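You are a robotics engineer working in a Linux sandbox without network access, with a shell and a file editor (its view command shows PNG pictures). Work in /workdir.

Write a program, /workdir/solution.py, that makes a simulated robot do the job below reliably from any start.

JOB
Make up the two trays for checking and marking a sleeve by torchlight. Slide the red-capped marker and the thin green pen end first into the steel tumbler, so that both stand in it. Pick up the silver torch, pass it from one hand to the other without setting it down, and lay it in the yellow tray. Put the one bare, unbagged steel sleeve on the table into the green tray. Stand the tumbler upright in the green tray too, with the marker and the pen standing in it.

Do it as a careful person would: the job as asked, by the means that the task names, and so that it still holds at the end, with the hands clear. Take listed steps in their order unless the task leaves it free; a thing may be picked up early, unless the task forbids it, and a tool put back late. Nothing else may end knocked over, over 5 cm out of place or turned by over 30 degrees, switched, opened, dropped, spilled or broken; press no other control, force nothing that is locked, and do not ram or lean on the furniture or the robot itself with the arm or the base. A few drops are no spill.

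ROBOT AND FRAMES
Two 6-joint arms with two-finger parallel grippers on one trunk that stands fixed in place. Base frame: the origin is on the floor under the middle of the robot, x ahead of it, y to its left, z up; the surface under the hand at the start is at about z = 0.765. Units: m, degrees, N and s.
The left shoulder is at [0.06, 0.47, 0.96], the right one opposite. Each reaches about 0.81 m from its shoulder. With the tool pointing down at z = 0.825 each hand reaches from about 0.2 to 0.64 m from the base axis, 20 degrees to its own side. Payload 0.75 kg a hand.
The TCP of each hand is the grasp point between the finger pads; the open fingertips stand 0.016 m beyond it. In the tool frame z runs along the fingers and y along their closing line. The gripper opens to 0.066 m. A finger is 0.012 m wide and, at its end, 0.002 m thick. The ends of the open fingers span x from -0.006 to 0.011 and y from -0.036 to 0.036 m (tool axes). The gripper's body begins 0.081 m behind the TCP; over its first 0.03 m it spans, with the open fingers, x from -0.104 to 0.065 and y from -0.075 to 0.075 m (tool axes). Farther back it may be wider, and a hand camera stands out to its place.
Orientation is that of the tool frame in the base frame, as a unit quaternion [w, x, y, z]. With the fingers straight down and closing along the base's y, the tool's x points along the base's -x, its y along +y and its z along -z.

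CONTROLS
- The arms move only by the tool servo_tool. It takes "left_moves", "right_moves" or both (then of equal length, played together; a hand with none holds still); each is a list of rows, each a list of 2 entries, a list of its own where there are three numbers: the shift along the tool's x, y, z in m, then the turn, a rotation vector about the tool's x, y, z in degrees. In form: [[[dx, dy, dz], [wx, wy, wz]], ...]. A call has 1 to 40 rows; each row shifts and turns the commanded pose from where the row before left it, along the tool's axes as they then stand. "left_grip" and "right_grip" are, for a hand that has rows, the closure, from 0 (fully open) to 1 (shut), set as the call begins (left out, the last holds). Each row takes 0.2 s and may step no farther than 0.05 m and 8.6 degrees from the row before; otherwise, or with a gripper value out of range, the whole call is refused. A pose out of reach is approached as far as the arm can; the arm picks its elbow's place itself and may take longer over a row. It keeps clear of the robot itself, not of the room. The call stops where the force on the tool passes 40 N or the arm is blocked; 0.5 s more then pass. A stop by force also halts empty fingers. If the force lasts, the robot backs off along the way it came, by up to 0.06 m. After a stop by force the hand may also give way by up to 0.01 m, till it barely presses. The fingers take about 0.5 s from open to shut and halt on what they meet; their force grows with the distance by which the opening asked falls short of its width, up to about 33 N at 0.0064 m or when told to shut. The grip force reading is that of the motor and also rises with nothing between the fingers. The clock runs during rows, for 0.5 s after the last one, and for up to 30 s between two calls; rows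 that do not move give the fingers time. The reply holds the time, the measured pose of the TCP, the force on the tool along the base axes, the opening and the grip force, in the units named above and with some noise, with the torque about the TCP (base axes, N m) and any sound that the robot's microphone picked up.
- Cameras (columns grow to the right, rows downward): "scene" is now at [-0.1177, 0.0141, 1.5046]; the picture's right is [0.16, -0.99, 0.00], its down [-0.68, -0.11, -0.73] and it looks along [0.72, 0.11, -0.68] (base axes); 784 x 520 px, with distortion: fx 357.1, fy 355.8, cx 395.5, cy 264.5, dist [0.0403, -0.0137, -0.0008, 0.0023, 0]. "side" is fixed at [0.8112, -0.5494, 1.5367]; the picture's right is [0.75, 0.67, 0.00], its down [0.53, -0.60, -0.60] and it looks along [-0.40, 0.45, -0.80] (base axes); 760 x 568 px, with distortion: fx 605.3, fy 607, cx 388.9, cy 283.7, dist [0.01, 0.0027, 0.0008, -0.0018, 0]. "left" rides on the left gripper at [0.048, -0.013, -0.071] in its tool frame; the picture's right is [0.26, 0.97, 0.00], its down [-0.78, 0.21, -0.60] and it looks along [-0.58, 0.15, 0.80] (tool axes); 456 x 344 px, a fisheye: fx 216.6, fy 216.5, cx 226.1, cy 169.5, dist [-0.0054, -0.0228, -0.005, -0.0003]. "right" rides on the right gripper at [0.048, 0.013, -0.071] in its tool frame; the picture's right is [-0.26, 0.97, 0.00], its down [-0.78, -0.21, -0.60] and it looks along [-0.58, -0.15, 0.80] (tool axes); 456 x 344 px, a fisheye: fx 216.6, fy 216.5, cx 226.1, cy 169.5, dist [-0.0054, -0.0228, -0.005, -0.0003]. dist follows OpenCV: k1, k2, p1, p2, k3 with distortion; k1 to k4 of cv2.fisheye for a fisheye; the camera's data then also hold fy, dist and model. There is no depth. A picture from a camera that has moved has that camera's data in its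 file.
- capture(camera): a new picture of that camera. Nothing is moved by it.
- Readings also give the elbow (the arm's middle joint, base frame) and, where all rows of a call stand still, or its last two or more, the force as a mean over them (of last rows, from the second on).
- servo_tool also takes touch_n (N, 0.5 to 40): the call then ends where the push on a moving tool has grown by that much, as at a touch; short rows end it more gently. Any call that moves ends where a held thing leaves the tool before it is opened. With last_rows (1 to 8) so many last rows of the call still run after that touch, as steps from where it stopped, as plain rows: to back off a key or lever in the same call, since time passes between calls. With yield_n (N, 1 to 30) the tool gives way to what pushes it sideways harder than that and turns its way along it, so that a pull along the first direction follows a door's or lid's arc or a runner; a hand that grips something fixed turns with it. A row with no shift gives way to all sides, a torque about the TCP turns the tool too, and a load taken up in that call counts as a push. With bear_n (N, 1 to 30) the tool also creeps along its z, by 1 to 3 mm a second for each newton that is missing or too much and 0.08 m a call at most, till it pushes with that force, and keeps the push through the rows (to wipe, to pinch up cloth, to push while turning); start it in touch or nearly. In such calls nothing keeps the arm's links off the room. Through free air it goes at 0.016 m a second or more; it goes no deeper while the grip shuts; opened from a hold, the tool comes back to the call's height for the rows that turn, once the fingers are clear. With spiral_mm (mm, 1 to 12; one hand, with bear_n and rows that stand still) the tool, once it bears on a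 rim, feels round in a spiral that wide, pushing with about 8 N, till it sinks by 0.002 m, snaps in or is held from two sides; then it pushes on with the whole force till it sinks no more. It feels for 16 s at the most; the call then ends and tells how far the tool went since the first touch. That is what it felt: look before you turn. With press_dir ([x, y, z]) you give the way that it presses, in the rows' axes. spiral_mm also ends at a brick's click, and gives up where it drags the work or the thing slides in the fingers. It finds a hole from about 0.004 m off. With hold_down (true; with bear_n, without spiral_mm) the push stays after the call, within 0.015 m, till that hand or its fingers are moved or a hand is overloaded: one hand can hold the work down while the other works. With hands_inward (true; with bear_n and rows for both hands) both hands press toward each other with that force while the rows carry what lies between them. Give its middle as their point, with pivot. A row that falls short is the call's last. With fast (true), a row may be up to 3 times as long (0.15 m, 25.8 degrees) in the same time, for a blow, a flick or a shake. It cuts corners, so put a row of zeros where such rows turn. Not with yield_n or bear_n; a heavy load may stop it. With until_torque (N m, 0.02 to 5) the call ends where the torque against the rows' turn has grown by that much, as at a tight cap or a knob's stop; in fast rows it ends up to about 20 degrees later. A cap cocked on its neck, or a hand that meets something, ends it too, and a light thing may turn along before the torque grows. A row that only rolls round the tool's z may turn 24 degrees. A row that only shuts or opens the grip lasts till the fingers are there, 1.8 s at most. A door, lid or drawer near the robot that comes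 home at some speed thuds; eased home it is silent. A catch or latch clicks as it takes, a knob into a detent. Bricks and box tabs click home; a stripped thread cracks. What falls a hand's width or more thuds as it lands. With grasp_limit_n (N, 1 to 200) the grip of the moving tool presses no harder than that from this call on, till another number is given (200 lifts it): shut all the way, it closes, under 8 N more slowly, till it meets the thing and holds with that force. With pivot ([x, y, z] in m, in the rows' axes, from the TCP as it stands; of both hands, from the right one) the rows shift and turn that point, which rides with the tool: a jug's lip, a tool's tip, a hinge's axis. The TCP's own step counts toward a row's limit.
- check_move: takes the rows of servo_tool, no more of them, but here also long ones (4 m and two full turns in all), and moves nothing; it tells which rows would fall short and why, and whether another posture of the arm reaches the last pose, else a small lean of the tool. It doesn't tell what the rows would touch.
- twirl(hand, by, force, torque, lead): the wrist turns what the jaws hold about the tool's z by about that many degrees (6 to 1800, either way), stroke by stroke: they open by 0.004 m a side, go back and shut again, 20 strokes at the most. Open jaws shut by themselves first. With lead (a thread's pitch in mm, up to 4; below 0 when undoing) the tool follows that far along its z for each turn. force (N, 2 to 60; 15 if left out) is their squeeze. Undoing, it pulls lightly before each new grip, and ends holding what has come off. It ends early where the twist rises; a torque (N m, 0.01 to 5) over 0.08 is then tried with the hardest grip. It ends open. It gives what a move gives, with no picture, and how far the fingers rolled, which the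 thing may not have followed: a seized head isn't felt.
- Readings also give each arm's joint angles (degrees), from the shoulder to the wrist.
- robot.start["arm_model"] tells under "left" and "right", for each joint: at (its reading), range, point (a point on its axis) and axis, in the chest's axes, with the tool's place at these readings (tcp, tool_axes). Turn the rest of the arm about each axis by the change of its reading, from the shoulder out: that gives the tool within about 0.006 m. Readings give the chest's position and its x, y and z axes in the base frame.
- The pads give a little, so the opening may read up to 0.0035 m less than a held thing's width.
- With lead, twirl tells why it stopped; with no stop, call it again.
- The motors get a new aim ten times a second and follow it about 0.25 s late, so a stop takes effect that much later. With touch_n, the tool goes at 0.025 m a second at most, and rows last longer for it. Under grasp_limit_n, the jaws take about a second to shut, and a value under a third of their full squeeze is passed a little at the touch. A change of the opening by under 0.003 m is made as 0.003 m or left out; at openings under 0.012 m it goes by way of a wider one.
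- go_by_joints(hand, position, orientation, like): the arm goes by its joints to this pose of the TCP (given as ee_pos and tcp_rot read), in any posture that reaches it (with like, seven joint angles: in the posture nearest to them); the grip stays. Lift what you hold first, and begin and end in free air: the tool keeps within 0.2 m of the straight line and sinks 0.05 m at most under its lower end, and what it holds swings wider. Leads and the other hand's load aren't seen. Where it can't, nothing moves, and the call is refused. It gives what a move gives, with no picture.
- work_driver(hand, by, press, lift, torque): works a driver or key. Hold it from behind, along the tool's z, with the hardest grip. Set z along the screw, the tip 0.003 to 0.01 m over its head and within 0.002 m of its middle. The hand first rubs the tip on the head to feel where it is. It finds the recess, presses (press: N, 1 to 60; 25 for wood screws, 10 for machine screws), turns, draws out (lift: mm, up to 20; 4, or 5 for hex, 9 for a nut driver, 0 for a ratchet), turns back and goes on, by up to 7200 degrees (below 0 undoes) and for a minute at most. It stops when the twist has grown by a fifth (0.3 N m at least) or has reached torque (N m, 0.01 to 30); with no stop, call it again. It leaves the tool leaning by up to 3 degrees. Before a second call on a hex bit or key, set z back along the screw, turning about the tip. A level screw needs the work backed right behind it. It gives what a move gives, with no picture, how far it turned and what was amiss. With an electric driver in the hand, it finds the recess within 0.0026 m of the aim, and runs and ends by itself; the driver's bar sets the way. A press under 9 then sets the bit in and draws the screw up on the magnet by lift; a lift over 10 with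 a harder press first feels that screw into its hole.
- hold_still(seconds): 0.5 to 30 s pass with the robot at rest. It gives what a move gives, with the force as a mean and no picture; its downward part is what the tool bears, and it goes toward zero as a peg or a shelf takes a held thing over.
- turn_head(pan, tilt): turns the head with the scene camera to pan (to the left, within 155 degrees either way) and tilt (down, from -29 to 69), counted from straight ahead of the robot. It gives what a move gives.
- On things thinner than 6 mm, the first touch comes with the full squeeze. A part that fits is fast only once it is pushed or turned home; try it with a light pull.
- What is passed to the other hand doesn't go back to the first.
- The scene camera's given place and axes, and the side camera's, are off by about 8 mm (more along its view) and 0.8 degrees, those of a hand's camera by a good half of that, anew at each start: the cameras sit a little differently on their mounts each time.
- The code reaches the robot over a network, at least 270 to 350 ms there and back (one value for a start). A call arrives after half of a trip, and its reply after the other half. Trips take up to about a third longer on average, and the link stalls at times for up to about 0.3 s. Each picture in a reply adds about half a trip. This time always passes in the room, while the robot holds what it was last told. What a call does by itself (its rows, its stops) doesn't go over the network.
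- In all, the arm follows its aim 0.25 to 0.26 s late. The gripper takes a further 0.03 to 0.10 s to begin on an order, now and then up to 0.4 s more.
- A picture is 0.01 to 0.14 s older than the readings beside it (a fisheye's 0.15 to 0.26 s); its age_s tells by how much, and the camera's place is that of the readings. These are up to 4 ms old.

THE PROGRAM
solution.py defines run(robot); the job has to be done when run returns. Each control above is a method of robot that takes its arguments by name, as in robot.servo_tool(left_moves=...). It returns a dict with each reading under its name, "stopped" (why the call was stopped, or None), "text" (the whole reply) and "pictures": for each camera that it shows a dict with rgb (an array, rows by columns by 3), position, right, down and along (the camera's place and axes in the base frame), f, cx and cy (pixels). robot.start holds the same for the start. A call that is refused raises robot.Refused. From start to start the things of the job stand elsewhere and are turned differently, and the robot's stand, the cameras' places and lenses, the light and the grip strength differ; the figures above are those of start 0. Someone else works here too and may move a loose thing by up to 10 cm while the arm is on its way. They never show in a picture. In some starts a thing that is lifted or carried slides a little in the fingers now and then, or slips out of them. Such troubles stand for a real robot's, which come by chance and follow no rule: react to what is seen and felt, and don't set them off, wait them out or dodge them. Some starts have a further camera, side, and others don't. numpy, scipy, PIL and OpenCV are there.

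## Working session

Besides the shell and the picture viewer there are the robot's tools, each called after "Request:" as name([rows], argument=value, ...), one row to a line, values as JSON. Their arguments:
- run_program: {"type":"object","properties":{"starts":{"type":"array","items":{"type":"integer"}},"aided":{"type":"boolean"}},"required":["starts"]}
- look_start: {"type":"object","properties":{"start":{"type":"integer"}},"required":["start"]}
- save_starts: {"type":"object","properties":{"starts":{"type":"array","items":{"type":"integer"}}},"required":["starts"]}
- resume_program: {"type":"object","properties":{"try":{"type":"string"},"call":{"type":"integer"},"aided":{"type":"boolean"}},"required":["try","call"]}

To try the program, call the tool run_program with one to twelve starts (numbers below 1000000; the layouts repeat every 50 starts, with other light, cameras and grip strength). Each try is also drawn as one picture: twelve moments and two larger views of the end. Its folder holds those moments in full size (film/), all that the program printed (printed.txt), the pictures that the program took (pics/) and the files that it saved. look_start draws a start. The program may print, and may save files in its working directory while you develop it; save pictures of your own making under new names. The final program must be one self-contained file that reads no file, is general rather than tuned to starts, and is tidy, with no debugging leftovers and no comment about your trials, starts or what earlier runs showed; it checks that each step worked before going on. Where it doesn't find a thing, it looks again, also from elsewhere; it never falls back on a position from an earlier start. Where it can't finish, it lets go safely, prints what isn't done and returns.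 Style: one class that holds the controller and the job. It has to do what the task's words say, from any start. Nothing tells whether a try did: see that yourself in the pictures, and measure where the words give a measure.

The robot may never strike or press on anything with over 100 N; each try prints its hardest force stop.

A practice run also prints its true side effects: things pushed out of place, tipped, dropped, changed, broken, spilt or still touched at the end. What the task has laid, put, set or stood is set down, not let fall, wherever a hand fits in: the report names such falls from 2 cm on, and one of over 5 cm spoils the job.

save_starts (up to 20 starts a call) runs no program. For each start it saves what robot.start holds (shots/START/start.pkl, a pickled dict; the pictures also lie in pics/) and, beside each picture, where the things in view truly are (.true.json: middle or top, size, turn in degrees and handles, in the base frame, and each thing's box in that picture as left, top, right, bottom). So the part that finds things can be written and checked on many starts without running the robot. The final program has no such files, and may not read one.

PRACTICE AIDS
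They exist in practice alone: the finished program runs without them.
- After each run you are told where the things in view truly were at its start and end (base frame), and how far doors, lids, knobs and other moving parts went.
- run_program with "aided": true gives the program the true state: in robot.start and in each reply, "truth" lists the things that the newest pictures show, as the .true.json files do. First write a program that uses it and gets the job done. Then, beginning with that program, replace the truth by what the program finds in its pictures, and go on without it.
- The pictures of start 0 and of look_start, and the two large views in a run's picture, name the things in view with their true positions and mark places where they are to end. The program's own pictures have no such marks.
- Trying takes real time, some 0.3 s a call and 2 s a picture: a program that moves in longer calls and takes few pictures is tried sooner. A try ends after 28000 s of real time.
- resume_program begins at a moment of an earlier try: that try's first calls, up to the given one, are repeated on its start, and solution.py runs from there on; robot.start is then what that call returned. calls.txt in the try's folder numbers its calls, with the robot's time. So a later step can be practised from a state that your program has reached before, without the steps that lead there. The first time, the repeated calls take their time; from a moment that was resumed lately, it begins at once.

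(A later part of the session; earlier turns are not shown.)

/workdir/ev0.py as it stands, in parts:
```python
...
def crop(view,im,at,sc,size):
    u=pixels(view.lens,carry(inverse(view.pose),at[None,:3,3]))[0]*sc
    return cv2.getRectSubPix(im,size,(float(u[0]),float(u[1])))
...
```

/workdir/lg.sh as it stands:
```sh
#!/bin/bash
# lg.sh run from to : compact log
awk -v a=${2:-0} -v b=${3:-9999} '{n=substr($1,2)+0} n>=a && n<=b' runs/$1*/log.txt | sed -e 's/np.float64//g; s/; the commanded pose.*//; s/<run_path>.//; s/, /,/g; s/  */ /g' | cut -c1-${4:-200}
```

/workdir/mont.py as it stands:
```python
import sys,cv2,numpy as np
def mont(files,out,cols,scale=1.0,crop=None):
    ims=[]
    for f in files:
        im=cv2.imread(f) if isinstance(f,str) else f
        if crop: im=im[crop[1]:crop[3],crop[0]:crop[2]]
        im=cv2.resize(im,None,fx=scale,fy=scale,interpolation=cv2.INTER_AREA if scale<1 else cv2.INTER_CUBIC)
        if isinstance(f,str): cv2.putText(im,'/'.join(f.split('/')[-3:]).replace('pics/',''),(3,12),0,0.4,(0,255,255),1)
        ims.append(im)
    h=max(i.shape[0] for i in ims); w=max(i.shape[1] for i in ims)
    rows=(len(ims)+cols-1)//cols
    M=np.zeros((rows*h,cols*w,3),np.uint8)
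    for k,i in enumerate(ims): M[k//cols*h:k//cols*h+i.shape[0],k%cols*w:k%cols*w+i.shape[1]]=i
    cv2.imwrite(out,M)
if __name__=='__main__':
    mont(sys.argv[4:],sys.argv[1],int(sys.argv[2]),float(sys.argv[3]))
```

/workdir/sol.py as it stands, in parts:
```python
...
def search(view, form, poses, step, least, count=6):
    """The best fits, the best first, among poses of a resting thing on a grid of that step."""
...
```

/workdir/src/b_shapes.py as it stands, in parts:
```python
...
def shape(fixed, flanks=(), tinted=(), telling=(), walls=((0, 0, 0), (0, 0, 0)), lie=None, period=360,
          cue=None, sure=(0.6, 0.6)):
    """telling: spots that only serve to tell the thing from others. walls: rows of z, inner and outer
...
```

```bash
cd /workdir && cp final_v1.py solution.py; ./lg.sh 043_start91 31 53 200 | grep -v "tray ok\|torch\| MISS "; echo; ./lg.sh 043_start41 31 46 200 | grep -v "tray ok\|torch\| MISS "
```

```text
[31] LOOK scene ('marker','tumbler') d [-5.7,-1.1,2.8] e [0.1,0.2,-1.0]
[31] marker ok [(0.07,1.0,0.9)] 6.55 est-true [6.5,-3.8,-2.7] tilt 72
[31] tumbler ok [(0.68,1.0,1.1)] est-true [8.1,-5.0,-0.5] tilt 0
[31] sleeve ok [(0.57,1.0,0.7)] est-true [9.1,-6.1,0.5] tilt 0
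[31] pen ok [(0.47,1.0,0.3)] est-true [9.8,-4.6,0.0] tilt 0
[31] ===== pen 164 27 94.7
[32] LOOK scene ('pen','tumbler') d [-6.6,-0.8,2.8] e [0.1,0.2,-1.0]
[32] marker ok [] 6.55 est-true [7.3,-3.4,-2.7] tilt 72
[32] tumbler ok [(0.67,1.0,0.5)] est-true [8.8,-4.5,-0.5] tilt 0
[32] sleeve ok [(0.58,1.0,0.7)] est-true [9.2,-6.1,0.5] tilt 0
[32] pen ok [(0.48,1.0,0.2)] est-true [9.3,-4.6,0.0] tilt 0
[32] plan_pick left pen tumbler (7.43,'gap',0.036,'z',[-0.14,-0.42,-0.9],'x',[-0.28,-0.85,0.44])
[32] plan_pick right pen tumbler (2.99,'gap',0.036,'z',[0.1,0.29,-0.95],'x',[0.3,0.9,0.31])
[32] plan_pick right pen tumbler (2.99,'gap',0.036,'z',[0.1,0.29,-0.95],'x',[0.3,0.9,0.31])
[33] travel right [0.406,-0.196,0.923] err [-0.2,2.3,-2.5] [0.4,0.5,0.3] q [34.0,14.0,101.0,13.0,55.0,134.0] F [-8.7,-6.9,1.2] w 0.0656 0.0
[34] LOOK right ('pen',) d [7.3,0.5,6.8] e [3.1,-2.6,-2.1]
[34] sleeve ok [(0.53,0.86,1.3)] est-true [8.5,-6.5,0.5] tilt 0
[34] pen ok [(0.6,1.0,0.7)] est-true [9.6,-4.1,0.0] tilt 0
[34] plan_pick right pen tumbler (1.83,'gap',0.036,'z',[0.1,0.29,-0.95],'x',[0.3,0.9,0.31])
[35] travel right [0.414,-0.171,0.882] err [-0.9,-1.3,-0.1] [-0.2,0.2,0.1] q [36.0,20.0,100.0,13.0,50.0,135.0] F [-12.0,-9.4,0.3] w 0.0656 0.0
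[36] LOOK right ('pen',) d [8.4,0.2,8.7] e [3.0,-2.6,-2.1]
[36] sleeve ok [(0.6,0.87,2.1)] est-true [8.2,-6.6,0.5] tilt 0
[36] pen ok [(0.65,1.0,1.5)] est-true [9.4,-3.9,0.0] tilt 0
[36] plan_pick right pen tumbler (1.79,'gap',0.036,'z',[0.1,0.29,-0.95],'x',[0.3,0.9,0.31])
[37] grip right 0.036 -> 0.0356 0.1 F [-10.0,-8.1,2.3]
[38] travel right [0.374,-0.172,0.847] err [-0.1,0.4,-1.1] [0.2,0.4,-0.7] q [40.0,20.0,110.0,15.0,40.0,136.0] F [14.2,10.8,-5.3] w 0.0356 0.0
[39] slide right [0.377,-0.162,0.813] err [-0.3,0.0,1.4] [0.2,-0.2,0.3] q [41.0,25.0,109.0,17.0,35.0,134.0] F [-8.8,-7.9,4.7] w 0.0356 0.0
[40] slide right [0.381,-0.151,0.777] err [0.7,-1.2,10.5] [0.1,-0.5,1.1] q [41.0,30.0,107.0,18.0,32.0,132.0] F [3.3,2.6,2.4] w 0.0361 1.3
[40] RECOVER the right hand was stopped in row 8 (right hand): the force on the tool passed its limit at 40 N (the readings are from after the stop)
[41] grip right 0.036 -> 0.0359 1.4 F [0.9,3.1,0.5]
[42] slide right [0.377,-0.167,0.835] err [-0.7,-0.7,-2.4] [-0.6,0.3,-0.1] q [40.0,22.0,109.0,15.0,39.0,135.0] F [11.0,10.3,-8.0] w 0.0356 0.0
[43] travel right [0.28,-0.47,1.06] err [-2.0,-1.2,2.3] [0.1,-0.9,-0.2] q [0.0,-26.0,114.0,-2.0,95.0,0.0] F [11.9,1.5,4.8] w 0.0356 0.0
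[44] grip right 0.066 -> 0.0656 0.1 F [10.9,1.9,2.6]
[45] LOOK scene ('pen','tumbler') d [-9.0,-0.1,2.2] e [0.0,0.1,-1.1]
[45] marker ok [] 6.55 est-true [6.8,-3.7,-2.7] tilt 72
[45] tumbler ok [(0.68,1.0,0.4)] est-true [8.3,-4.8,-0.5] tilt 0
[45] sleeve ok [(0.58,1.0,0.7)] est-true [8.3,-6.6,0.5] tilt 0
[45] pen ok [(0.48,1.0,0.4)] est-true [8.8,-4.8,0.0] tilt 0
[45] plan_pick left pen tumbler (7.35,'gap',0.036,'z',[-0.14,-0.42,-0.9],'x',[-0.28,-0.85,0.44])
[45] plan_pick right pen tumbler (2.99,'gap',0.036,'z',[0.1,0.29,-0.95],'x',[0.3,0.9,0.31])
[45] plan_pick right pen tumbler (2.99,'gap',0.036,'z',[0.1,0.29,-0.95],'x',[0.3,0.9,0.31])
[46] travel right [0.406,-0.197,0.923] err [1.2,0.5,-4.1] [0.2,0.8,0.0] q [34.0,14.0,102.0,13.0,55.0,134.0] F [-11.4,-8.8,0.5] w 0.0656 0.0
[47] LOOK right ('pen',) d [5.8,0.6,5.3] e [3.2,-1.6,-2.9]
[47] sleeve ok [(0.51,0.77,2.3)] est-true [8.8,-7.3,0.5] tilt 0
[47] pen ok [(0.61,1.0,1.1)] est-true [7.1,-4.0,0.0] tilt 0
[47] plan_pick right pen tumbler (1.84,'gap',0.036,'z',[0.1,0.29,-0.95],'x',[0.31,0.9,0.31])
[48] travel right [0.411,-0.17,0.882] err [-0.1,-0.6,-0.4] [-0.1,0.2,-0.4] q [37.0,20.0,101.0,12.0,49.0,136.0] F [-10.9,-9.9,1.1] w 0.0656 0.0
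[49] LOOK right ('pen',) d [7.2,0.9,6.1] e [3.1,-1.5,-2.9]
[49] sleeve ok [(0.55,0.87,1.4)] est-true [8.5,-7.7,0.5] tilt 0
[49] pen ok [(0.63,1.0,0.7)] est-true [7.5,-3.7,0.0] tilt 0
[49] plan_pick right pen tumbler (1.81,'gap',0.036,'z',[0.1,0.29,-0.95],'x',[0.31,0.9,0.31])
[50] grip right 0.036 -> 0.0356 0.1 F [-6.2,-5.5,2.1]
[51] travel right [0.371,-0.172,0.847] err [-0.2,0.5,-0.6] [0.0,0.2,0.2] q [40.0,19.0,111.0,14.0,39.0,136.0] F [13.5,10.9,-5.7] w 0.0356 0.0
[52] slide right [0.374,-0.161,0.813] err [-1.5,-0.4,1.2] [0.3,-0.1,-0.2] q [41.0,24.0,111.0,16.0,34.0,135.0] F [-8.3,-9.6,4.0] w 0.0356 0.0
[53] slide right [0.378,-0.15,0.777] err [1.0,-1.2,8.2] [-0.1,-0.3,0.7] q [42.0,29.0,108.0,17.0,31.0,133.0] F [-16.5,-18.4,22.6] w 0.0361 1.2

[31] LOOK scene ('marker','tumbler') d [-10.8,2.0,7.4] e [-0.1,-0.2,-0.7]
[31] marker ok [] 6.32 est-true [17.8,-1.2,-5.2] tilt 102
[31] tumbler ok [(0.61,1.0,0.6)] est-true [10.1,-6.8,-0.5] tilt 0
[31] sleeve ok [(0.62,1.0,0.7)] est-true [10.0,-8.6,0.5] tilt 0
[31] pen ok [(0.39,1.0,0.3)] est-true [10.7,-6.5,0.0] tilt 0
[31] ===== pen 155 28 92.4
[32] LOOK scene ('pen','tumbler') d [-12.5,2.9,7.3] e [-0.2,-0.2,-0.7]
[32] marker ok [] 6.4 est-true [18.6,-0.9,-5.2] tilt 102
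[32] tumbler ok [(0.61,1.0,0.3)] est-true [10.9,-6.6,-0.5] tilt 0
[32] sleeve ok [(0.63,1.0,0.7)] est-true [10.3,-8.6,0.5] tilt 0
[32] pen ok [(0.4,1.0,0.3)] est-true [10.2,-6.7,0.0] tilt 0
[32] plan_pick left pen tumbler (10.35,'gap',0.036,'z',[-0.14,-0.42,-0.9],'x',[-0.28,-0.85,0.44])
[32] plan_pick right pen tumbler (5.09,'gap',0.036,'z',[0.1,0.29,-0.95],'x',[0.29,0.9,0.31])
[32] plan_pick right pen tumbler (5.09,'gap',0.036,'z',[0.1,0.29,-0.95],'x',[0.29,0.9,0.31])
[33] travel right [0.367,-0.159,0.923] err [0.3,0.9,-3.7] [0.4,0.7,-0.1] q [42.0,13.0,103.0,11.0,53.0,142.0] F [-11.0,-11.0,-0.1] w 0.0655 0.0
[34] LOOK right ('pen',) d [7.4,0.3,4.7] e [3.4,-2.2,-1.8]
[34] sleeve ok [(0.6,0.94,1.1)] est-true [9.4,-9.2,0.5] tilt 0
[34] pen ok [(0.51,1.0,0.5)] est-true [10.5,-7.1,0.0] tilt 0
[34] plan_pick right pen tumbler (3.95,'gap',0.036,'z',[0.1,0.29,-0.95],'x',[0.3,0.9,0.31])
[35] travel right [0.416,-0.174,0.882] err [-1.0,0.9,0.5] [-0.2,-0.1,-0.0] q [37.0,20.0,100.0,12.0,50.0,136.0] F [-13.2,-8.6,1.7] w 0.0655 0.1
[36] LOOK right ('pen',) d [7.5,-0.8,6.4] e [3.1,-2.7,-1.9]
[36] sleeve ok [(0.6,0.84,1.7)] est-true [9.8,-9.2,0.5] tilt 0
[36] pen ok [(0.62,1.0,1.4)] est-true [9.3,-5.5,0.0] tilt 0
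[36] plan_pick right pen tumbler (2.56,'gap',0.036,'z',[0.1,0.29,-0.95],'x',[0.29,0.9,0.31])
[37] grip right 0.036 -> 0.0355 0.2 F [-14.2,-10.0,-0.5]
[38] travel right [0.374,-0.174,0.847] err [-0.2,-0.2,-1.3] [-0.1,-0.0,0.3] q [40.0,19.0,110.0,15.0,41.0,135.0] F [13.3,10.6,-5.4] w 0.0355 0.1
[39] slide right [0.377,-0.164,0.813] err [-1.6,-1.9,0.8] [0.0,-0.2,-0.1] q [41.0,24.0,110.0,16.0,36.0,134.0] F [-9.8,-10.2,5.8] w 0.0355 0.1
[40] slide right [0.381,-0.152,0.777] err [1.0,-3.2,8.4] [0.1,0.1,-0.1] q [41.0,30.0,107.0,18.0,33.0,133.0] F [1.8,1.4,5.6] w 0.0348 0.1
[40] RECOVER the right hand was stopped in row 8 (right hand): the force on the tool passed its limit at 40 N (the readings are from after the stop)
[41] grip right 0.035 -> 0.035 0.1 F [1.3,1.9,5.0]
[42] slide right [0.377,-0.17,0.833] err [-0.9,0.3,-2.9] [-0.4,0.2,0.3] q [40.0,22.0,109.0,16.0,39.0,135.0] F [11.7,11.6,-7.8] w 0.0355 0.1
[43] travel right [0.28,-0.47,1.06] err [-2.7,-2.1,3.5] [-0.1,-1.0,-0.3] q [0.0,-26.0,114.0,-2.0,95.0,1.0] F [10.6,1.3,2.2] w 0.0355 0.0
[44] grip right 0.066 -> 0.0655 0.0 F [8.2,0.0,1.9]
[45] LOOK scene ('pen','tumbler') d [-14.3,3.5,7.3] e [-0.2,-0.3,-0.8]
[45] marker ok [] 6.4 est-true [18.5,-1.3,-5.2] tilt 102
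[45] tumbler ok [(0.61,1.0,0.3)] est-true [10.8,-7.0,-0.5] tilt 0
[45] sleeve ok [(0.62,1.0,0.7)] est-true [9.9,-9.2,0.5] tilt 0
[45] pen ok [(0.4,1.0,0.5)] est-true [9.7,-7.1,0.0] tilt 0
[45] plan_pick left pen tumbler (10.13,'gap',0.036,'z',[-0.14,-0.42,-0.9],'x',[-0.28,-0.85,0.44])
[45] plan_pick right pen tumbler (5.08,'gap',0.036,'z',[0.1,0.29,-0.95],'x',[0.29,0.9,0.31])
[45] plan_pick right pen tumbler (5.08,'gap',0.036,'z',[0.1,0.29,-0.95],'x',[0.29,0.9,0.31])
[46] travel right [0.367,-0.159,0.923] err [-0.3,1.7,-4.1] [0.1,0.8,0.2] q [42.0,13.0,103.0,11.0,53.0,143.0] F [-10.0,-10.2,-0.1] w 0.0655 0.1
```

View /workdir/runs/043_start41/film.png

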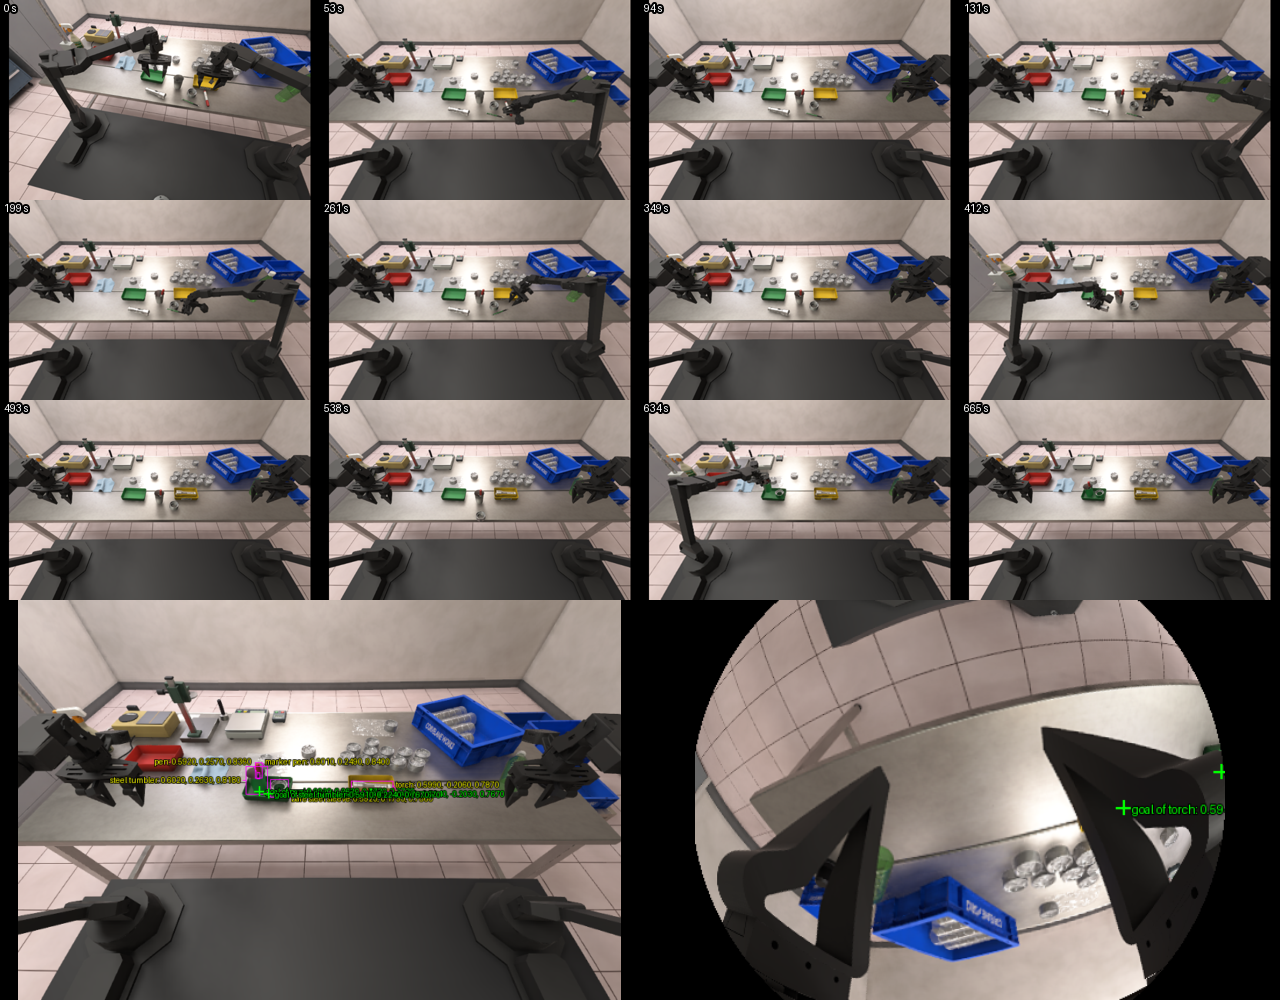

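```bash
cd /workdir && ./lg.sh 043_start41 47 175 190 | grep -v "tray ok\|torch\|sleeve ok\|tumbler ok\|marker ok\|tray MISS\|marker MISS\|sleeve MISS\|plan_pick left" | sed -n '22,150p'
```

```text
[58] plan_pick right pen tumbler (3.96,'gap',0.036,'z',[0.1,0.29,-0.95],'x',[0.29,0.9,0.31])
[59] travel right [0.377,-0.175,0.842] err [3.4,3.6,3.3] [0.1,-0.7,0.5] q [33.0,18.0,121.0,68.0,29.0,79.0] F [-0.2,-0.8,6.1] w 0.0655 0.0
[60] LOOK right ('pen',) d [12.3,-13.8,1.4] e [-1.3,-3.2,-4.1]
[60] pen ok [(0.5,1.0,0.7)] est-true [10.8,-8.2,0.0] tilt 0
[60] plan_pick right pen tumbler (4.29,'gap',0.036,'z',[0.1,0.29,-0.95],'x',[0.29,0.9,0.31])
[61] slide right [0.379,-0.166,0.813] err [-4.1,-4.2,-3.3] [-0.0,0.7,-0.3] q [40.0,24.0,111.0,19.0,36.0,132.0] F [-11.5,-10.5,2.2] w 0.0355 0.1
[62] slide right [0.383,-0.155,0.777] err [0.3,-3.4,7.7] [0.1,0.5,-0.5] q [40.0,30.0,108.0,20.0,33.0,131.0] F [1.7,1.1,6.7] w 0.0346 0.0
[62] RECOVER the right hand was stopped in row 8 (right hand): the force on the tool passed its limit at 40 N (the readings are from after the stop)
[63] grip right 0.035 -> 0.0348 0.0 F [1.6,2.0,4.4]
[64] slide right [0.378,-0.173,0.832] err [-0.2,-0.1,-2.6] [-0.3,0.3,0.3] q [39.0,22.0,109.0,17.0,40.0,133.0] F [10.5,10.2,-8.2] w 0.0355 0.1
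[65] travel right [0.28,-0.47,1.06] err [-3.3,-0.3,2.7] [-0.1,-1.1,-0.2] q [0.0,-26.0,114.0,-2.0,95.0,1.0] F [11.2,1.5,3.5] w 0.0355 0.1
[66] grip right 0.066 -> 0.0655 0.1 F [8.7,2.2,1.7]
[67] LOOK scene ('pen','tumbler') d [-16.2,3.9,6.5] e [-0.3,-0.4,-0.7]
[67] pen ok [(0.41,1.0,0.5)] est-true [9.6,-7.9,0.0] tilt 0
[67] plan_pick right pen tumbler (3.75,'gap',0.036,'z',[0.1,0.29,-0.95],'x',[0.29,0.9,0.31])
[67] plan_pick right pen tumbler (3.75,'gap',0.036,'z',[0.1,0.29,-0.95],'x',[0.29,0.9,0.31])
[68] travel right [0.367,-0.16,0.923] err [0.3,0.5,-3.2] [0.2,0.6,-0.1] q [42.0,12.0,104.0,12.0,53.0,142.0] F [-10.5,-11.1,-0.2] w 0.0655 0.1
[69] LOOK right ('pen',) d [6.6,0.2,8.3] e [3.3,-3.5,-1.4]
[69] pen ok [(0.51,1.0,1.8)] est-true [12.8,-7.1,0.0] tilt 0
[69] plan_pick right pen tumbler (6.06,'gap',0.036,'z',[0.09,0.29,-0.95],'x',[0.29,0.91,0.31])
[70] travel right [0.378,-0.174,0.842] err [1.9,3.5,5.1] [0.2,-0.6,0.6] q [33.0,18.0,121.0,67.0,30.0,81.0] F [-0.6,-0.9,5.6] w 0.0655 0.1
[71] LOOK right ('pen',) d [12.1,-13.7,1.7] e [-1.3,-3.4,-4.0]
[71] pen ok [(0.48,1.0,1.0)] est-true [11.0,-7.9,0.0] tilt 0
[71] plan_pick right pen tumbler (2.93,'gap',0.036,'z',[0.1,0.29,-0.95],'x',[0.29,0.9,0.31])
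[72] slide right [0.379,-0.166,0.813] err [-2.7,-3.9,-4.7] [-0.0,0.4,-0.5] q [40.0,25.0,110.0,19.0,36.0,132.0] F [-11.1,-10.0,3.1] w 0.0355 0.0
[73] slide right [0.383,-0.155,0.777] err [1.3,-2.0,8.2] [-0.1,0.2,-0.4] q [40.0,30.0,107.0,19.0,34.0,132.0] F [-19.9,-22.2,22.4] w 0.0343 0.0
[74] pressed right [0.383,-0.156,0.78] err [3.1,0.9,5.9] [0.1,0.1,-0.3] q [41.0,30.0,107.0,19.0,34.0,132.0] F [-11.0,-9.9,4.3] w 0.0355 0.1
[75] grip right 0 -> 0.0082 27.1 F [-8.4,-8.2,4.1]
[76] LOOK right () d [11.0,-2.2,7.1] e [2.2,-3.6,-2.2]
[76] pen ok [(0.66,0.6,1.0),(0.68,0.58,1.7)] est-true [11.1,-7.2,5.3] tilt 1 held [46.9,-1.1,26.6] axis [-0.95,0.013,-0.312]
[77] slide right [0.386,-0.155,0.836] err [-0.8,-2.3,-2.7] [-0.8,0.4,-0.0] q [41.0,24.0,105.0,15.0,42.0,137.0] F [-0.7,-1.2,-9.7] w 0.0082 27.1
[78] LOOK right () d [9.3,-0.9,5.5] e [2.8,-3.1,-1.9]
[78] pen ok [(0.63,0.59,0.7),(0.62,0.6,0.7)] est-true [10.3,-6.8,2.3] tilt 1 held [46.9,-0.9,26.5] axis [-0.95,0.008,-0.311]
[79] travel right [0.406,-0.054,0.997] err [-10.0,-48.4,-92.6] [25.4,24.1,-34.2] q [54.0,24.0,91.0,-21.0,55.0,105.0] F [3.2,3.4,1.6] w 0.0 20.7
[79] RECOVER the right hand was stopped in row 16 (right hand): the held thing left the tool
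[80] grip right 0.02 -> 0.0199 0.1 F [2.1,3.8,1.8]
[81] slide right [0.378,-0.106,0.951] err [0.7,0.1,-5.6] [-0.3,0.4,0.1] q [56.0,18.0,90.0,-19.0,61.0,104.0] F [3.2,3.1,-8.6] w 0.0199 0.0
[82] travel right [0.28,-0.47,1.06] err [-3.5,-0.1,7.6] [0.0,-1.1,-0.3] q [1.0,-26.0,113.0,-2.0,96.0,1.0] F [12.7,1.5,4.7] w 0.0199 0.0
[83] grip right 0.066 -> 0.066 0.1 F [12.6,0.2,4.5]
[84] LOOK scene ('pen','tumbler') d [-16.5,4.4,6.2] e [-0.3,-0.4,-0.7]
[84] pen ok [(0.36,1.0,7.0),(0.36,1.0,0.7),(0.34,1.0,4.3),(0.38,1.0,0.2)] est-true [9.1,-5.7,0.0] tilt 18
[84] plan_pick right pen tumbler (3.25,'gap',0.036,'z',[0.07,-0.16,-0.98],'x',[0.39,-0.91,0.17])
[84] plan_pick right pen tumbler (3.25,'gap',0.036,'z',[0.07,-0.16,-0.98],'x',[0.39,-0.91,0.17])
[85] travel right [0.366,-0.065,0.928] err [1.5,1.5,-4.9] [0.1,0.6,-0.1] q [57.0,39.0,58.0,-9.0,92.0,-56.0] F [-10.4,-16.6,-1.9] w 0.066 0.0
[86] LOOK right ('pen',) d [3.7,3.2,0.1] e [4.3,-0.2,0.7]
[86] pen ok [(0.62,1.0,0.7)] est-true [11.8,-5.2,0.0] tilt 18
[86] plan_pick right pen tumbler (11.4,'gap',0.022,'z',[0.07,-0.16,-0.98],'x',[0.39,-0.9,0.17])
[87] travel right [0.375,-0.078,0.884] err [-1.2,-0.8,-0.8] [-0.1,0.0,0.1] q [56.0,39.0,65.0,-11.0,85.0,-56.0] F [1.6,5.0,5.2] w 0.066 0.1
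[88] LOOK right ('pen',) d [3.9,2.8,-0.9] e [4.3,-0.1,0.2]
[88] pen ok [(0.67,1.0,0.5)] est-true [12.0,-5.5,0.0] tilt 18
[88] plan_pick right pen tumbler (3.89,'gap',0.027999999999999997,'z',[0.07,-0.16,-0.98],'x',[0.39,-0.9,0.17])
[89] grip right 0.028 -> 0.0281 0.2 F [-1.7,-3.4,3.3]
[90] travel right [0.375,-0.038,0.849] err [1.2,0.3,0.9] [0.0,0.4,-0.0] q [58.0,50.0,52.0,-10.0,87.0,-54.0] F [-14.8,-24.4,-1.2] w 0.0281 0.1
[91] slide right [0.377,-0.043,0.815] err [0.2,0.9,1.6] [0.3,-0.3,0.0] q [58.0,51.0,57.0,-11.0,81.0,-53.0] F [3.3,4.1,5.3] w 0.0281 0.1
[92] slide right [0.38,-0.049,0.777] err [-0.6,1.2,6.8] [0.2,-0.4,-0.1] q [57.0,53.0,60.0,-11.0,76.0,-53.0] F [1.0,4.6,15.1] w 0.0286 2.1
[93] pressed right [0.379,-0.049,0.78] err [-0.7,0.7,3.8] [0.1,-0.5,-0.2] q [57.0,53.0,60.0,-11.0,76.0,-53.0] F [-4.9,-6.4,6.3] w 0.0283 0.7
[94] grip right 0 -> 0.0 19.7 F [-3.9,-1.8,9.2]
[94] RECOVER the right hand closed to 0.000 m on the pen
[95] grip right 0.02 -> 0.0197 0.1 F [-6.2,-9.3,6.4]
[96] slide right [0.375,-0.04,0.833] err [-2.2,-2.8,-8.8] [-0.7,0.4,-0.0] q [58.0,50.0,57.0,-11.0,83.0,-53.0] F [-0.3,-1.8,-9.1] w 0.0199 0.1
[97] travel right [0.28,-0.47,1.06] err [-1.3,-0.6,6.5] [0.6,-1.3,0.2] q [1.0,-26.0,113.0,-1.0,96.0,1.0] F [12.8,2.0,7.3] w 0.0199 0.0
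[98] grip right 0.066 -> 0.066 0.0 F [12.4,0.8,5.2]
[99] LOOK scene ('pen','tumbler') d [-16.0,5.7,6.4] e [-0.3,-0.5,-0.8]
[99] pen ok [(-0.24,1.0,0.8),(0.4,1.0,1.0),(0.29,1.0,1.5),(0.4,1.0,0.3)] est-true [9.2,-5.9,0.0] tilt 18
[99] plan_pick right pen tumbler (10.74,'gap',0.036,'z',[-0.18,0.4,-0.9],'x',[-0.38,0.82,0.44])
[99] plan_pick right pen tumbler (10.74,'gap',0.036,'z',[-0.18,0.4,-0.9],'x',[-0.38,0.82,0.44])
[100] travel right [0.478,-0.219,0.914] err [1.4,-0.1,-7.5] [-0.3,0.7,0.1] q [22.0,33.0,76.0,25.0,80.0,79.0] F [-17.6,-9.1,-0.5] w 0.066 0.1
[101] LOOK right ('pen',) d [10.6,-2.7,2.6] e [2.5,-3.5,-2.4]
[101] pen ok [(0.6,1.0,1.0)] est-true [11.4,-4.7,0.0] tilt 18
[101] plan_pick right pen tumbler (9.93,'gap',0.036,'z',[-0.17,0.4,-0.9],'x',[-0.36,0.83,0.44])
[102] travel right [0.462,-0.185,0.838] err [-0.9,-0.2,1.6] [0.3,-0.2,0.0] q [26.0,37.0,83.0,28.0,67.0,78.0] F [3.7,0.8,5.2] w 0.066 0.0
[103] LOOK right ('pen',) d [12.4,-3.1,3.3] e [2.3,-3.6,-2.8]
[103] pen ok [(0.62,1.0,1.5)] est-true [11.5,-4.7,0.0] tilt 18
[103] plan_pick right pen tumbler (9.78,'gap',0.036,'z',[-0.17,0.4,-0.9],'x',[-0.35,0.83,0.44])
[104] grip right 0.036 -> 0.036 0.0 F [-2.2,-1.0,3.8]
[105] travel right [0.463,-0.228,0.842] err [-1.3,-1.0,-1.8] [-0.2,0.4,0.0] q [21.0,34.0,87.0,27.0,68.0,74.0] F [17.5,7.5,-7.2] w 0.036 0.1
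[106] slide right [0.457,-0.213,0.811] err [1.4,2.2,3.7] [0.0,-0.5,-0.1] q [24.0,37.0,88.0,29.0,63.0,74.0] F [2.0,0.3,6.5] w 0.036 0.0
[107] slide right [0.451,-0.198,0.777] err [2.6,-3.6,6.9] [0.2,-0.5,0.1] q [25.0,40.0,89.0,31.0,59.0,72.0] F [-0.7,-6.4,15.8] w 0.0372 2.9
[108] pressed right [0.451,-0.199,0.779] err [1.8,-2.5,4.1] [0.5,-0.4,0.0] q [25.0,40.0,89.0,31.0,59.0,71.0] F [6.2,1.2,8.8] w 0.0365 1.3
[109] grip right 0 -> 0.0079 27.1 F [0.7,-1.5,9.8]
[110] LOOK right () d [13.0,-4.5,2.9] e [1.6,-3.8,-3.0]
[110] pen ok [(0.58,0.6,1.3),(0.58,0.63,1.3)] est-true [11.0,-4.5,2.7] tilt 18 held [47.5,-0.4,35.7] axis [-0.902,0.004,-0.432]
[111] slide right [0.452,-0.202,0.834] err [-0.5,-0.1,-5.7] [-0.4,0.3,0.3] q [25.0,36.0,88.0,29.0,65.0,75.0] F [-1.8,-0.3,-10.2] w 0.0079 27.2
[112] LOOK right () d [12.0,-3.6,2.4] e [2.1,-3.6,-2.8]
[112] pen ok [(0.59,0.6,1.3),(0.61,0.63,1.5)] est-true [10.9,-5.2,1.6] tilt 17 held [47.5,-0.5,35.4] axis [-0.904,0.005,-0.427]
[113] travel right [0.432,-0.067,0.959] err [0.8,0.7,0.9] [0.3,-0.0,-0.4] q [60.0,27.0,80.0,-45.0,60.0,80.0] F [3.3,6.6,-6.4] w 0.0079 27.2
[114] LOOK right ('tumbler','pen') d [1.0,2.3,0.5] e [3.1,0.1,1.9]
[114] pen ok [(0.5,0.6,1.3),(0.57,0.61,1.3)] est-true [10.1,-5.3,-0.6] tilt 69 held [47.5,-0.7,35.6] axis [-0.9,0.002,-0.435]
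[115] travel right [0.511,0.013,1.039] err [-1.7,-0.2,1.5] [-0.3,-0.2,0.3] q [63.0,44.0,58.0,-88.0,64.0,100.0] F [-12.8,-21.0,0.7] w 0.0079 27.1
[116] GONE? tumbler False 0.0 [(0.75,1.5),(0.78,1.9)] seat moved [-0.0,-0.3,0.2] [0.1,0.4,-0.3]
[117] slide right [0.509,0.012,1.027] err [0.5,-0.9,2.2] [0.4,0.1,0.1] q [63.0,45.0,59.0,-89.0,64.0,103.0] F [0.9,3.6,6.1] w 0.0079 26.8
[118] slide right [0.502,0.011,0.889] err [0.9,0.4,2.8] [-0.2,-0.1,-0.3] q [64.0,57.0,63.0,-99.0,66.0,122.0] F [-7.9,-18.3,7.5] w 0.0079 26.6
[119] pressed right [0.502,0.011,0.889] err [0.8,0.9,2.7] [-0.1,-0.3,-0.1] q [64.0,57.0,63.0,-99.0,66.0,122.0] F [-3.0,-7.3,4.5] w 0.0079 27.1
[120] grip right 0.036 -> 0.036 0.2 F [-8.1,-18.2,5.9]
[121] slide right [0.434,0.011,0.901] err [1.3,0.1,-7.8] [-0.8,0.4,0.2] q [71.0,52.0,74.0,-96.0,72.0,126.0] F [7.9,21.1,-10.6] w 0.036 0.1
[122] travel right [0.28,-0.47,1.06] err [-4.4,-0.5,6.5] [0.5,-1.9,0.0] q [1.0,-27.0,114.0,-1.0,96.0,1.0] F [13.0,1.1,6.0] w 0.036 0.1
[123] grip right 0.066 -> 0.066 0.0 F [11.9,-0.2,5.3]
[124] LOOK scene ('pen','tumbler') d [-15.6,5.2,6.3] e [-0.3,-0.5,-0.7]
[124] pen MISS [(0.16,0.2,0.0),(0.15,0.13,0.0),(0.14,0.21,0.0),(0.05,0.31,0.0)] 0.0 est-true [15.7,-10.1,7.6] tilt 118
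[125] travel left [0.388,0.147,0.88] err [-1.6,0.3,-11.1] [-0.2,1.8,0.0] q [-44.0,28.0,88.0,-2.0,66.0,1.0] F [-11.8,11.9,1.0] w 0.066 0.0
[126] LOOK left ('tumbler','pen') d [5.2,-4.4,3.5] e [-2.4,0.1,2.5]
[126] pen MISS [(0.15,0.27,0.6),(0.14,0.63,1.1),(0.08,0.35,0.0),(0.1,0.58,0.0)] 0.0 est-true [12.2,-4.6,7.6] tilt 118
[127] travel left [0.468,0.067,0.88] err [-2.0,0.8,-1.1] [0.3,0.4,0.1] q [-46.0,35.0,75.0,2.0,51.0,0.0] F [-13.6,14.3,0.3] w 0.066 0.0
[128] LOOK left ('tumbler','pen') d [6.9,-3.7,4.2] e [-2.9,0.1,2.4]
[128] pen MISS [] 0.02 est-true [-7.4,-3.4,7.5] tilt 118
[129] travel left [0.28,0.47,1.06] err [-0.6,-0.7,5.8] [-0.2,-1.5,-0.1] q [0.0,-27.0,115.0,2.0,93.0,2.0] F [11.6,-1.8,5.8] w 0.066 0.0
[130] LOOK scene ('pen',) d [-18.7,4.2,7.8] e [-0.3,-0.4,-0.3]
[130] pen MISS [(0.09,0.35,0.0),(0.08,0.31,0.0)] 0.0 est-true [-7.3,-4.6,7.5] tilt 118
[132] LOOK scene ('pen',) d [-19.2,6.1,8.2] e [0.1,-0.6,-0.3]
[132] pen ok [(0.4,0.63,0.9),(0.33,0.54,0.7),(0.19,0.68,0.0),(0.43,0.64,0.2)] 0.16 est-true [55.7,-790.5,-62.0] tilt 118
[132] plan_pick right pen tumbler (9.4,'gap',0.036,'z',[0.21,-0.23,-0.95],'x',[0.64,-0.71,0.31])
[132] plan_pick right pen tumbler (9.4,'gap',0.036,'z',[0.21,-0.23,-0.95],'x',[0.64,-0.71,0.31])
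[133] travel right [0.505,-0.701,0.923] err [2.4,-0.8,-6.0] [-0.1,0.9,0.1] q [-20.0,17.0,104.0,-38.0,33.0,-125.0] F [-13.8,6.6,2.5] w 0.066 0.0
[134] LOOK right ('pen',) d [3.5,3.9,4.7] e [1.2,-3.5,1.5]
[134] pen MISS [(-0.16,1.0,2.1)] est-true [55.7,-790.5,-62.0] tilt 118
[135] travel right [0.585,-0.741,0.883] err [-3.1,-0.7,-3.3] [0.0,0.1,-0.2] q [-25.0,42.0,62.0,-10.0,63.0,-153.0] F [-22.7,11.4,-0.2] w 0.066 0.1
[136] LOOK right ('pen',) d [7.2,-2.9,7.1] e [-0.1,-4.1,0.7]
[136] pen MISS [(-0.28,1.0,0.9),(0.05,0.76,0.3)] est-true [55.7,-790.5,-62.0] tilt 118
[136] RECOVER the pen is not where it was
[137] grip right 0.066 -> 0.066 0.2 F [-20.4,8.7,-0.2]
[138] slide right [0.572,-0.731,0.927] err [0.0,0.2,-6.3] [0.2,0.7,0.1] q [-24.0,38.0,62.0,-10.0,69.0,-153.0] F [13.9,-6.2,-5.1] w 0.066 0.0
[139] travel right [0.28,-0.47,1.06] err [-1.3,0.9,5.4] [-0.4,-1.8,-0.3] q [1.0,-26.0,114.0,-2.0,95.0,2.0] F [13.2,-1.1,5.3] w 0.066 0.0
[141] LOOK scene ('pen','tumbler') d [-20.7,5.2,8.1] e [-0.3,-0.5,-0.3]
[142] LOOK scene ('pen',) d [-20.9,5.5,8.2] e [-0.3,-0.5,-0.3]
[144] LOOK scene ('pen',) d [-20.6,7.8,9.4] e [0.0,-0.6,-0.4]
[146] LOOK scene ('pen',) d [-19.7,4.6,7.9] e [-0.6,-0.5,-0.4]
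[147] travel left [0.278,0.159,1.01] err [2.3,0.2,-4.1] [-0.1,1.4,0.4] q [-55.0,6.0,93.0,0.0,84.0,2.0] F [-9.2,12.4,-4.6] w 0.066 0.1
[148] LOOK left ('pen',) d [1.6,-4.4,1.0] e [-2.7,0.1,2.2]
[149] travel left [0.404,0.309,1.01] err [3.8,-1.8,1.6] [0.1,-0.8,-0.4] q [-26.0,5.0,93.0,2.0,83.0,1.0] F [7.9,-5.3,-1.0] w 0.066 0.2
```

```bash
cd /workdir && python3 - <<'E'
import glob,cv2,json
from mont import mont
ims=[]
def add(f,crop=None):
    im=cv2.imread(f)
    if crop is not None: im=im[crop[1]:crop[3],crop[0]:crop[2]]
    im=cv2.resize(im,(456,344),interpolation=cv2.INTER_CUBIC if im.shape[1]<456 else cv2.INTER_AREA)
    cv2.putText(im,f.split('/')[1][4:]+' '+f.split('/')[-1],(4,16),0,0.5,(0,255,255),2); ims.append(im)
d='runs/043_start41/'
add(d+'o124_scene.jpg',(700,440,880,576)); add(d+'o126_left.jpg'); add(d+'o128_left.jpg'); add(d+'o132_scene.jpg',(700,300,1300,752))
for r,s in (('042',98),('042',99),('041',49)):
    fs=sorted(f for f in glob.glob(f'runs/{r}_start{s}/pics/*.png') if '/000_' not in f)
    c=''.join(f.split('_')[-1][0] for f in fs); k=c.find('sllsss')
    add(fs[k],(330,200,450,290)); add(fs[k+1]); add(fs[k+2]); add(fs[k+6])
mont(ims,'v/a.png',4)
E
sed -n 150,168p src/b_shapes.py; sed -n 184,226p src/c_vision.py
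```

```text
        walls=[(-0.071, SOLID, 0.003), (-0.06, SOLID, 0.0055), (0.053, SOLID, 0.005), (0.071, SOLID, 0.001)],
        lie=(0.005, 0.0), cue=(GREEN, 0.015), sure=(0.3, 0.33)),
}
TIPPED_TUMBLER = shape(
    [ring(TUMBLER_HEIGHT, 0.037, 32, "rim"), ring(0.001, 0.026, 24, "rim", -1, slope=0.11)],
    flank((0.004, 0.027), (0.080, 0.033), 18), telling=spots(axial(0.01, 0.06, 3), STEEL, -0.3),
    walls=TUMBLER_WALLS, lie=(0.0268, 5.9 * DEG), cue=(BUSY, 0.04), sure=(0.45, 0.57))
# Stretches of the pens, about 6 mm each: place on the axis, tint and weight (below zero if the tint has ended).
STRIPES = {
    "marker": np.vstack([vec(np.linspace(0.024, 0.065, 8), RED, 1), vec((-0.065, -0.061), RED, 1.5),
                         vec(np.linspace(-0.055, 0.016, 12), BRIGHT, 0.6),
                         vec((-0.08, -0.05, -0.04, 0.0, 0.01, 0.08, 0.09), RED, -0.7)]),
    "pen": np.vstack([vec(np.linspace(-0.058, 0.017, 14), GREEN, 1), vec(np.linspace(0.023, 0.050, 6), DARK, 0.8),
                      vec((-0.084, -0.076, -0.069, 0.03, 0.038, 0.076), GREEN, -0.7), vec((0.076, 0.084), DARK, -0.4)]),
}
# The votes from which on a pen counts as seen in the tumbler.
STANDS = {"marker": 1.6, "pen": 3.3}


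def stripe_votes(view, name, poses):
    """For each pose of a pen and each of its stripes: the point, the pixel, and the vote of the view,
    by the length that it sees. A stripe should show its tint more than both its sides do."""
    z, tint, weight = STRIPES[name].T
    radius, tint = SHAPES[name].rest[2, 3], tint.astype(int)
    points = carry(poses, vec(0, 0, z))
    rays = points - view.pose[:3, 3]
    across = np.cross(rays, poses[:, None, :3, 2])
    length = np.linalg.norm(across, axis=-1) / (rays ** 2).sum(-1) * np.linalg.norm(rays.mean((0, 1)))
    light = np.log(view.tone.max(2))
    maps = cv2.GaussianBlur(np.dstack([*view.tints[:RED], -light / 0.3, light / 0.15]), (0, 0),
                            0.3 * radius / pixel_size(view, points.mean((0, 1))))
    rows = [points + side * radius * unit(across) for side in (-2, 0, 2)]
    places = [pixels(view.lens, carry(inverse(view.pose), row)) for row in rows]
    left, middle, right = (sample(maps, at)[:, np.arange(len(z)), tint - 1] for at in places)
    ridge = np.clip(middle - np.maximum(left, right) - 0.3 * (tint == DARK), 0, 1)
    lacking = np.select([tint == BRIGHT, tint == DARK], [0.3, 1 - ridge], np.clip(1 - 2 * middle, 0, 1))
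    return points, places[1], length * weight * (ridge - 0.5 * lacking * (weight > 0))


def promising(view, form, points):
    """Which of these points are in view and have the shape's cue near them."""
    tint, reach = form.cue
    plain = (view.tints[tint - 1] * view.free < 0.2).astype(np.uint8)
    local = carry(inverse(view.pose), points)
    places = pixels(view.lens, local)[None]
    aside = sample(cv2.distanceTransform(plain, cv2.DIST_L2, 3), places)[0]
    near = aside * np.linalg.norm(local, axis=1) / view.lens["f"] < reach
    return near & (sample(lens_mask(view.lens), places)[0] > 0.5)


def search(view, form, poses, step, least, count=6):
    """The best fits, the best first, among poses of a resting thing on a grid of that step."""
    size = pixel_size(view, poses[:, :3, 3].mean(0))
    score, _ = agreement(view, form, poses, int(np.clip(round(step / size / 2), 1, 4)), least)
    spread = np.diag([step, step, 0.5 * size, 0, 0, 0.12 * (form.period > 0)])
    fits = []
    while len(fits) < count and score.max() > 0:
        best = poses[score.argmax()]
        fits.append(fit(view, form, best, spread, least))
        near = np.linalg.norm(poses[:, :3, 3] - best[:3, 3], axis=1) < 2.5 * step
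        score[near & (poses[:, :3, 2] @ best[:3, 2] > 0.8)] = -1
    return sorted(fits, key=lambda found: -found.score)
```

```bash
cd /workdir && cat > pz.py <<'E'
import glob,re,numpy as np,collections
R=[]
for d in sorted(glob.glob('runs/03[1346]_*')+glob.glob('runs/04[03]_*')):
    try: L=[l for l in open(d+'/log.txt') if re.search(r'\] (slide|pressed|grip|RECOVER)',l)]
    except: continue
    for i,l in enumerate(L):
        m=re.match(r'\[(\d+)\] slide (\w+) \[(.*?)\] err \[(.*?)\].* F \[(.*?)\] w ([\d.]+)',l.replace('np.float64',''))
        if not m: continue
        p=eval(m[3]); 
        if p[2]<0.785 and float(m[6])>0.02 and float(m[6])<0.05 and i+1<len(L):
            e=eval(m[4]); F=eval(m[5]); nx=L[i+1]
            if 'pressed' in nx or 'RECOVER' in nx or 'grip' in nx:
                R.append((d[5:],int(m[1]),m[2],round(p[2],3),e[2],round(float(np.linalg.norm(F))),F[2],'STOP' if 'RECOVER' in nx else ''))
e=np.array([r[4] for r in R]); print(len(R),np.percentile(e,[1,5,25,50,75,95,99]).round(1))
F=np.array([r[5] for r in R]); print(np.percentile(F,[1,5,25,50,75,95,99]))
for r in R:
    if r[4]>7 or r[7]: print(r)
by=collections.defaultdict(list)
for r in R: by[(int(r[0].split('start')[1])%50,r[2][0])].append(r[4])
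print({k:(len(v),round(float(np.median(v)),1)) for k,v in sorted(by.items())})
E
python3 pz.py
```

```text
222 [-0.   1.   3.4  4.7  7.8 11.9 15.1]
[ 6.    8.05 14.   20.   24.   28.   32.79]
('031_start155', 104, 'right', 0.777, 9.4, 20, 8.1, '')
('031_start171', 90, 'right', 0.779, 11.5, 17, 5.4, '')
('031_start172', 107, 'right', 0.779, 10.1, 24, 4.1, '')
('031_start173', 95, 'right', 0.783, 10.4, 22, 1.3, '')
('031_start174', 86, 'right', 0.778, 13.8, 27, 5.7, '')
('031_start177', 142, 'right', 0.775, 9.8, 26, 3.1, '')
('031_start178', 90, 'right', 0.781, 10.1, 25, 3.9, '')
('031_start179', 88, 'right', 0.78, 7.4, 20, 9.7, '')
('031_start180', 110, 'right', 0.775, 11.9, 20, 8.5, '')
('033_start182', 90, 'right', 0.78, 9.1, 18, 14.5, '')
('033_start183', 114, 'right', 0.777, 14.4, 26, 6.1, '')
('033_start184', 108, 'right', 0.779, 9.4, 20, 4.9, '')
('033_start185', 101, 'right', 0.779, 9.3, 25, 6.3, '')
('033_start186', 167, 'right', 0.778, 9.2, 17, 4.9, '')
('033_start187', 91, 'right', 0.781, 9.7, 20, 3.7, '')
('033_start188', 84, 'right', 0.779, 15.5, 28, 5.7, '')
('033_start189', 90, 'right', 0.777, 19.6, 27, 12.7, '')
('033_start189', 104, 'right', 0.777, 15.3, 28, 7.1, '')
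('033_start200', 91, 'right', 0.775, 10.5, 14, 2.0, '')
('033_start201', 104, 'right', 0.778, 10.1, 20, 4.0, '')
('033_start202', 112, 'right', 0.782, 11.0, 25, 4.1, '')
('034_start186', 137, 'right', 0.777, 9.6, 17, 10.5, '')
('034_start204', 88, 'right', 0.778, 9.9, 14, 4.8, '')
('034_start205', 88, 'right', 0.779, 8.4, 16, 11.0, '')
('034_start206', 97, 'right', 0.78, 10.2, 25, 4.3, '')
('034_start207', 109, 'right', 0.782, 9.3, 18, 3.6, '')
('034_start208', 112, 'right', 0.783, 7.8, 8, -0.6, '')
('034_start210', 91, 'right', 0.779, 10.0, 14, 8.2, '')
('034_start211', 90, 'right', 0.779, 9.9, 10, 8.9, '')
('034_start212', 87, 'right', 0.778, 9.0, 22, 4.9, '')
('034_start213', 127, 'right', 0.778, 12.3, 26, 11.9, '')
('036_start214', 96, 'right', 0.78, 8.0, 14, 7.1, '')
('036_start216', 61, 'left', 0.777, 9.6, 18, 17.8, '')
('036_start216', 108, 'right', 0.779, 11.9, 25, 10.8, '')
('036_start217', 103, 'right', 0.779, 9.8, 13, 6.8, '')
('036_start218', 87, 'right', 0.782, 7.7, 24, 2.7, '')
('036_start219', 143, 'right', 0.779, 11.1, 25, 3.5, '')
('036_start220', 93, 'right', 0.775, 9.4, 21, 4.8, '')
('036_start221', 89, 'right', 0.776, 14.2, 22, 11.7, '')
('036_start223', 93, 'right', 0.782, 10.2, 23, 1.5, '')
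('036_start224', 103, 'right', 0.777, 12.9, 25, 7.3, '')
('036_start225', 88, 'right', 0.781, 10.8, 22, 2.8, '')
('040_start226', 112, 'right', 0.778, 11.4, 26, 3.9, '')
('040_start227', 102, 'right', 0.781, 9.2, 25, 5.0, '')
('040_start228', 93, 'right', 0.781, 8.9, 26, 7.7, '')
('040_start229', 89, 'right', 0.778, 8.2, 21, -0.8, '')
('040_start230', 109, 'right', 0.779, 7.5, 20, 4.6, '')
('040_start232', 91, 'right', 0.78, 8.5, 19, 0.8, '')
('040_start233', 111, 'right', 0.778, 11.8, 28, 5.8, '')
('040_start235', 141, 'right', 0.782, 8.1, 23, 9.1, '')
('040_start236', 99, 'right', 0.779, 8.1, 18, 6.0, '')
('040_start237', 41, 'right', 0.777, 7.2, 31, 17.3, '')
('040_start237', 97, 'right', 0.782, 9.3, 19, 3.8, '')
('043_start41', 40, 'right', 0.777, 8.4, 6, 5.6, 'STOP')
('043_start41', 51, 'right', 0.777, 8.6, 6, 4.5, 'STOP')
('043_start41', 62, 'right', 0.777, 7.7, 7, 6.7, 'STOP')
('043_start41', 73, 'right', 0.777, 8.2, 37, 22.4, '')
('043_start41', 196, 'right', 0.777, 11.9, 28, 4.5, '')
('043_start91', 40, 'right', 0.777, 10.5, 5, 2.4, 'STOP')
('043_start91', 53, 'right', 0.777, 8.2, 33, 22.6, '')
('043_start91', 108, 'right', 0.778, 12.3, 28, 5.1, '')
{(0, 'r'): (3, 4.9), (1, 'r'): (4, 4.0), (2, 'l'): (2, 2.5), (2, 'r'): (2, 6.7), (3, 'r'): (3, 4.5), (4, 'r'): (3, 4.2), (5, 'r'): (7, 4.4), (6, 'r'): (3, 4.0), (7, 'r'): (4, 4.7), (8, 'r'): (4, 4.4), (9, 'l'): (1, 1.3), (9, 'r'): (3, 2.8), (10, 'r'): (3, 4.8), (11, 'l'): (1, 4.5), (11, 'r'): (5, 2.4), (12, 'r'): (3, 3.5), (13, 'l'): (1, 1.1), (13, 'r'): (4, 5.9), (14, 'r'): (3, 5.0), (15, 'l'): (1, 4.7), (15, 'r'): (3, 5.2), (16, 'l'): (1, 9.6), (16, 'r'): (3, 6.0), (17, 'r'): (4, 2.2), (18, 'l'): (1, 4.3), (18, 'r'): (2, 5.9), (19, 'r'): (7, 3.8), (20, 'r'): (3, 2.3), (21, 'r'): (6, 4.7), (22, 'r'): (7, 6.7), (23,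 'r'): (6, 5.8), (24, 'r'): (7, 6.7), (25, 'l'): (4, 2.9), (25, 'r'): (1, 10.8), (26, 'l'): (1, 5.9), (26, 'r'): (6, 3.2), (27, 'l'): (3, 4.5), (27, 'r'): (4, 7.5), (28, 'r'): (6, 5.0), (29, 'r'): (6, 5.7), (30, 'r'): (8, 4.1), (31, 'r'): (6, 2.2), (32, 'r'): (6, 4.8), (33, 'l'): (4, 2.9), (33, 'r'): (4, 7.9), (34, 'r'): (6, 4.0), (35, 'r'): (8, 5.4), (36, 'r'): (14, 4.5), (37, 'r'): (6, 5.7), (38, 'l'): (2, 5.0), (38, 'r'): (1, 15.5), (39, 'l'): (2, 4.0), (39, 'r'): (2, 17.5), (41, 'r'): (12, 8.2)}
```

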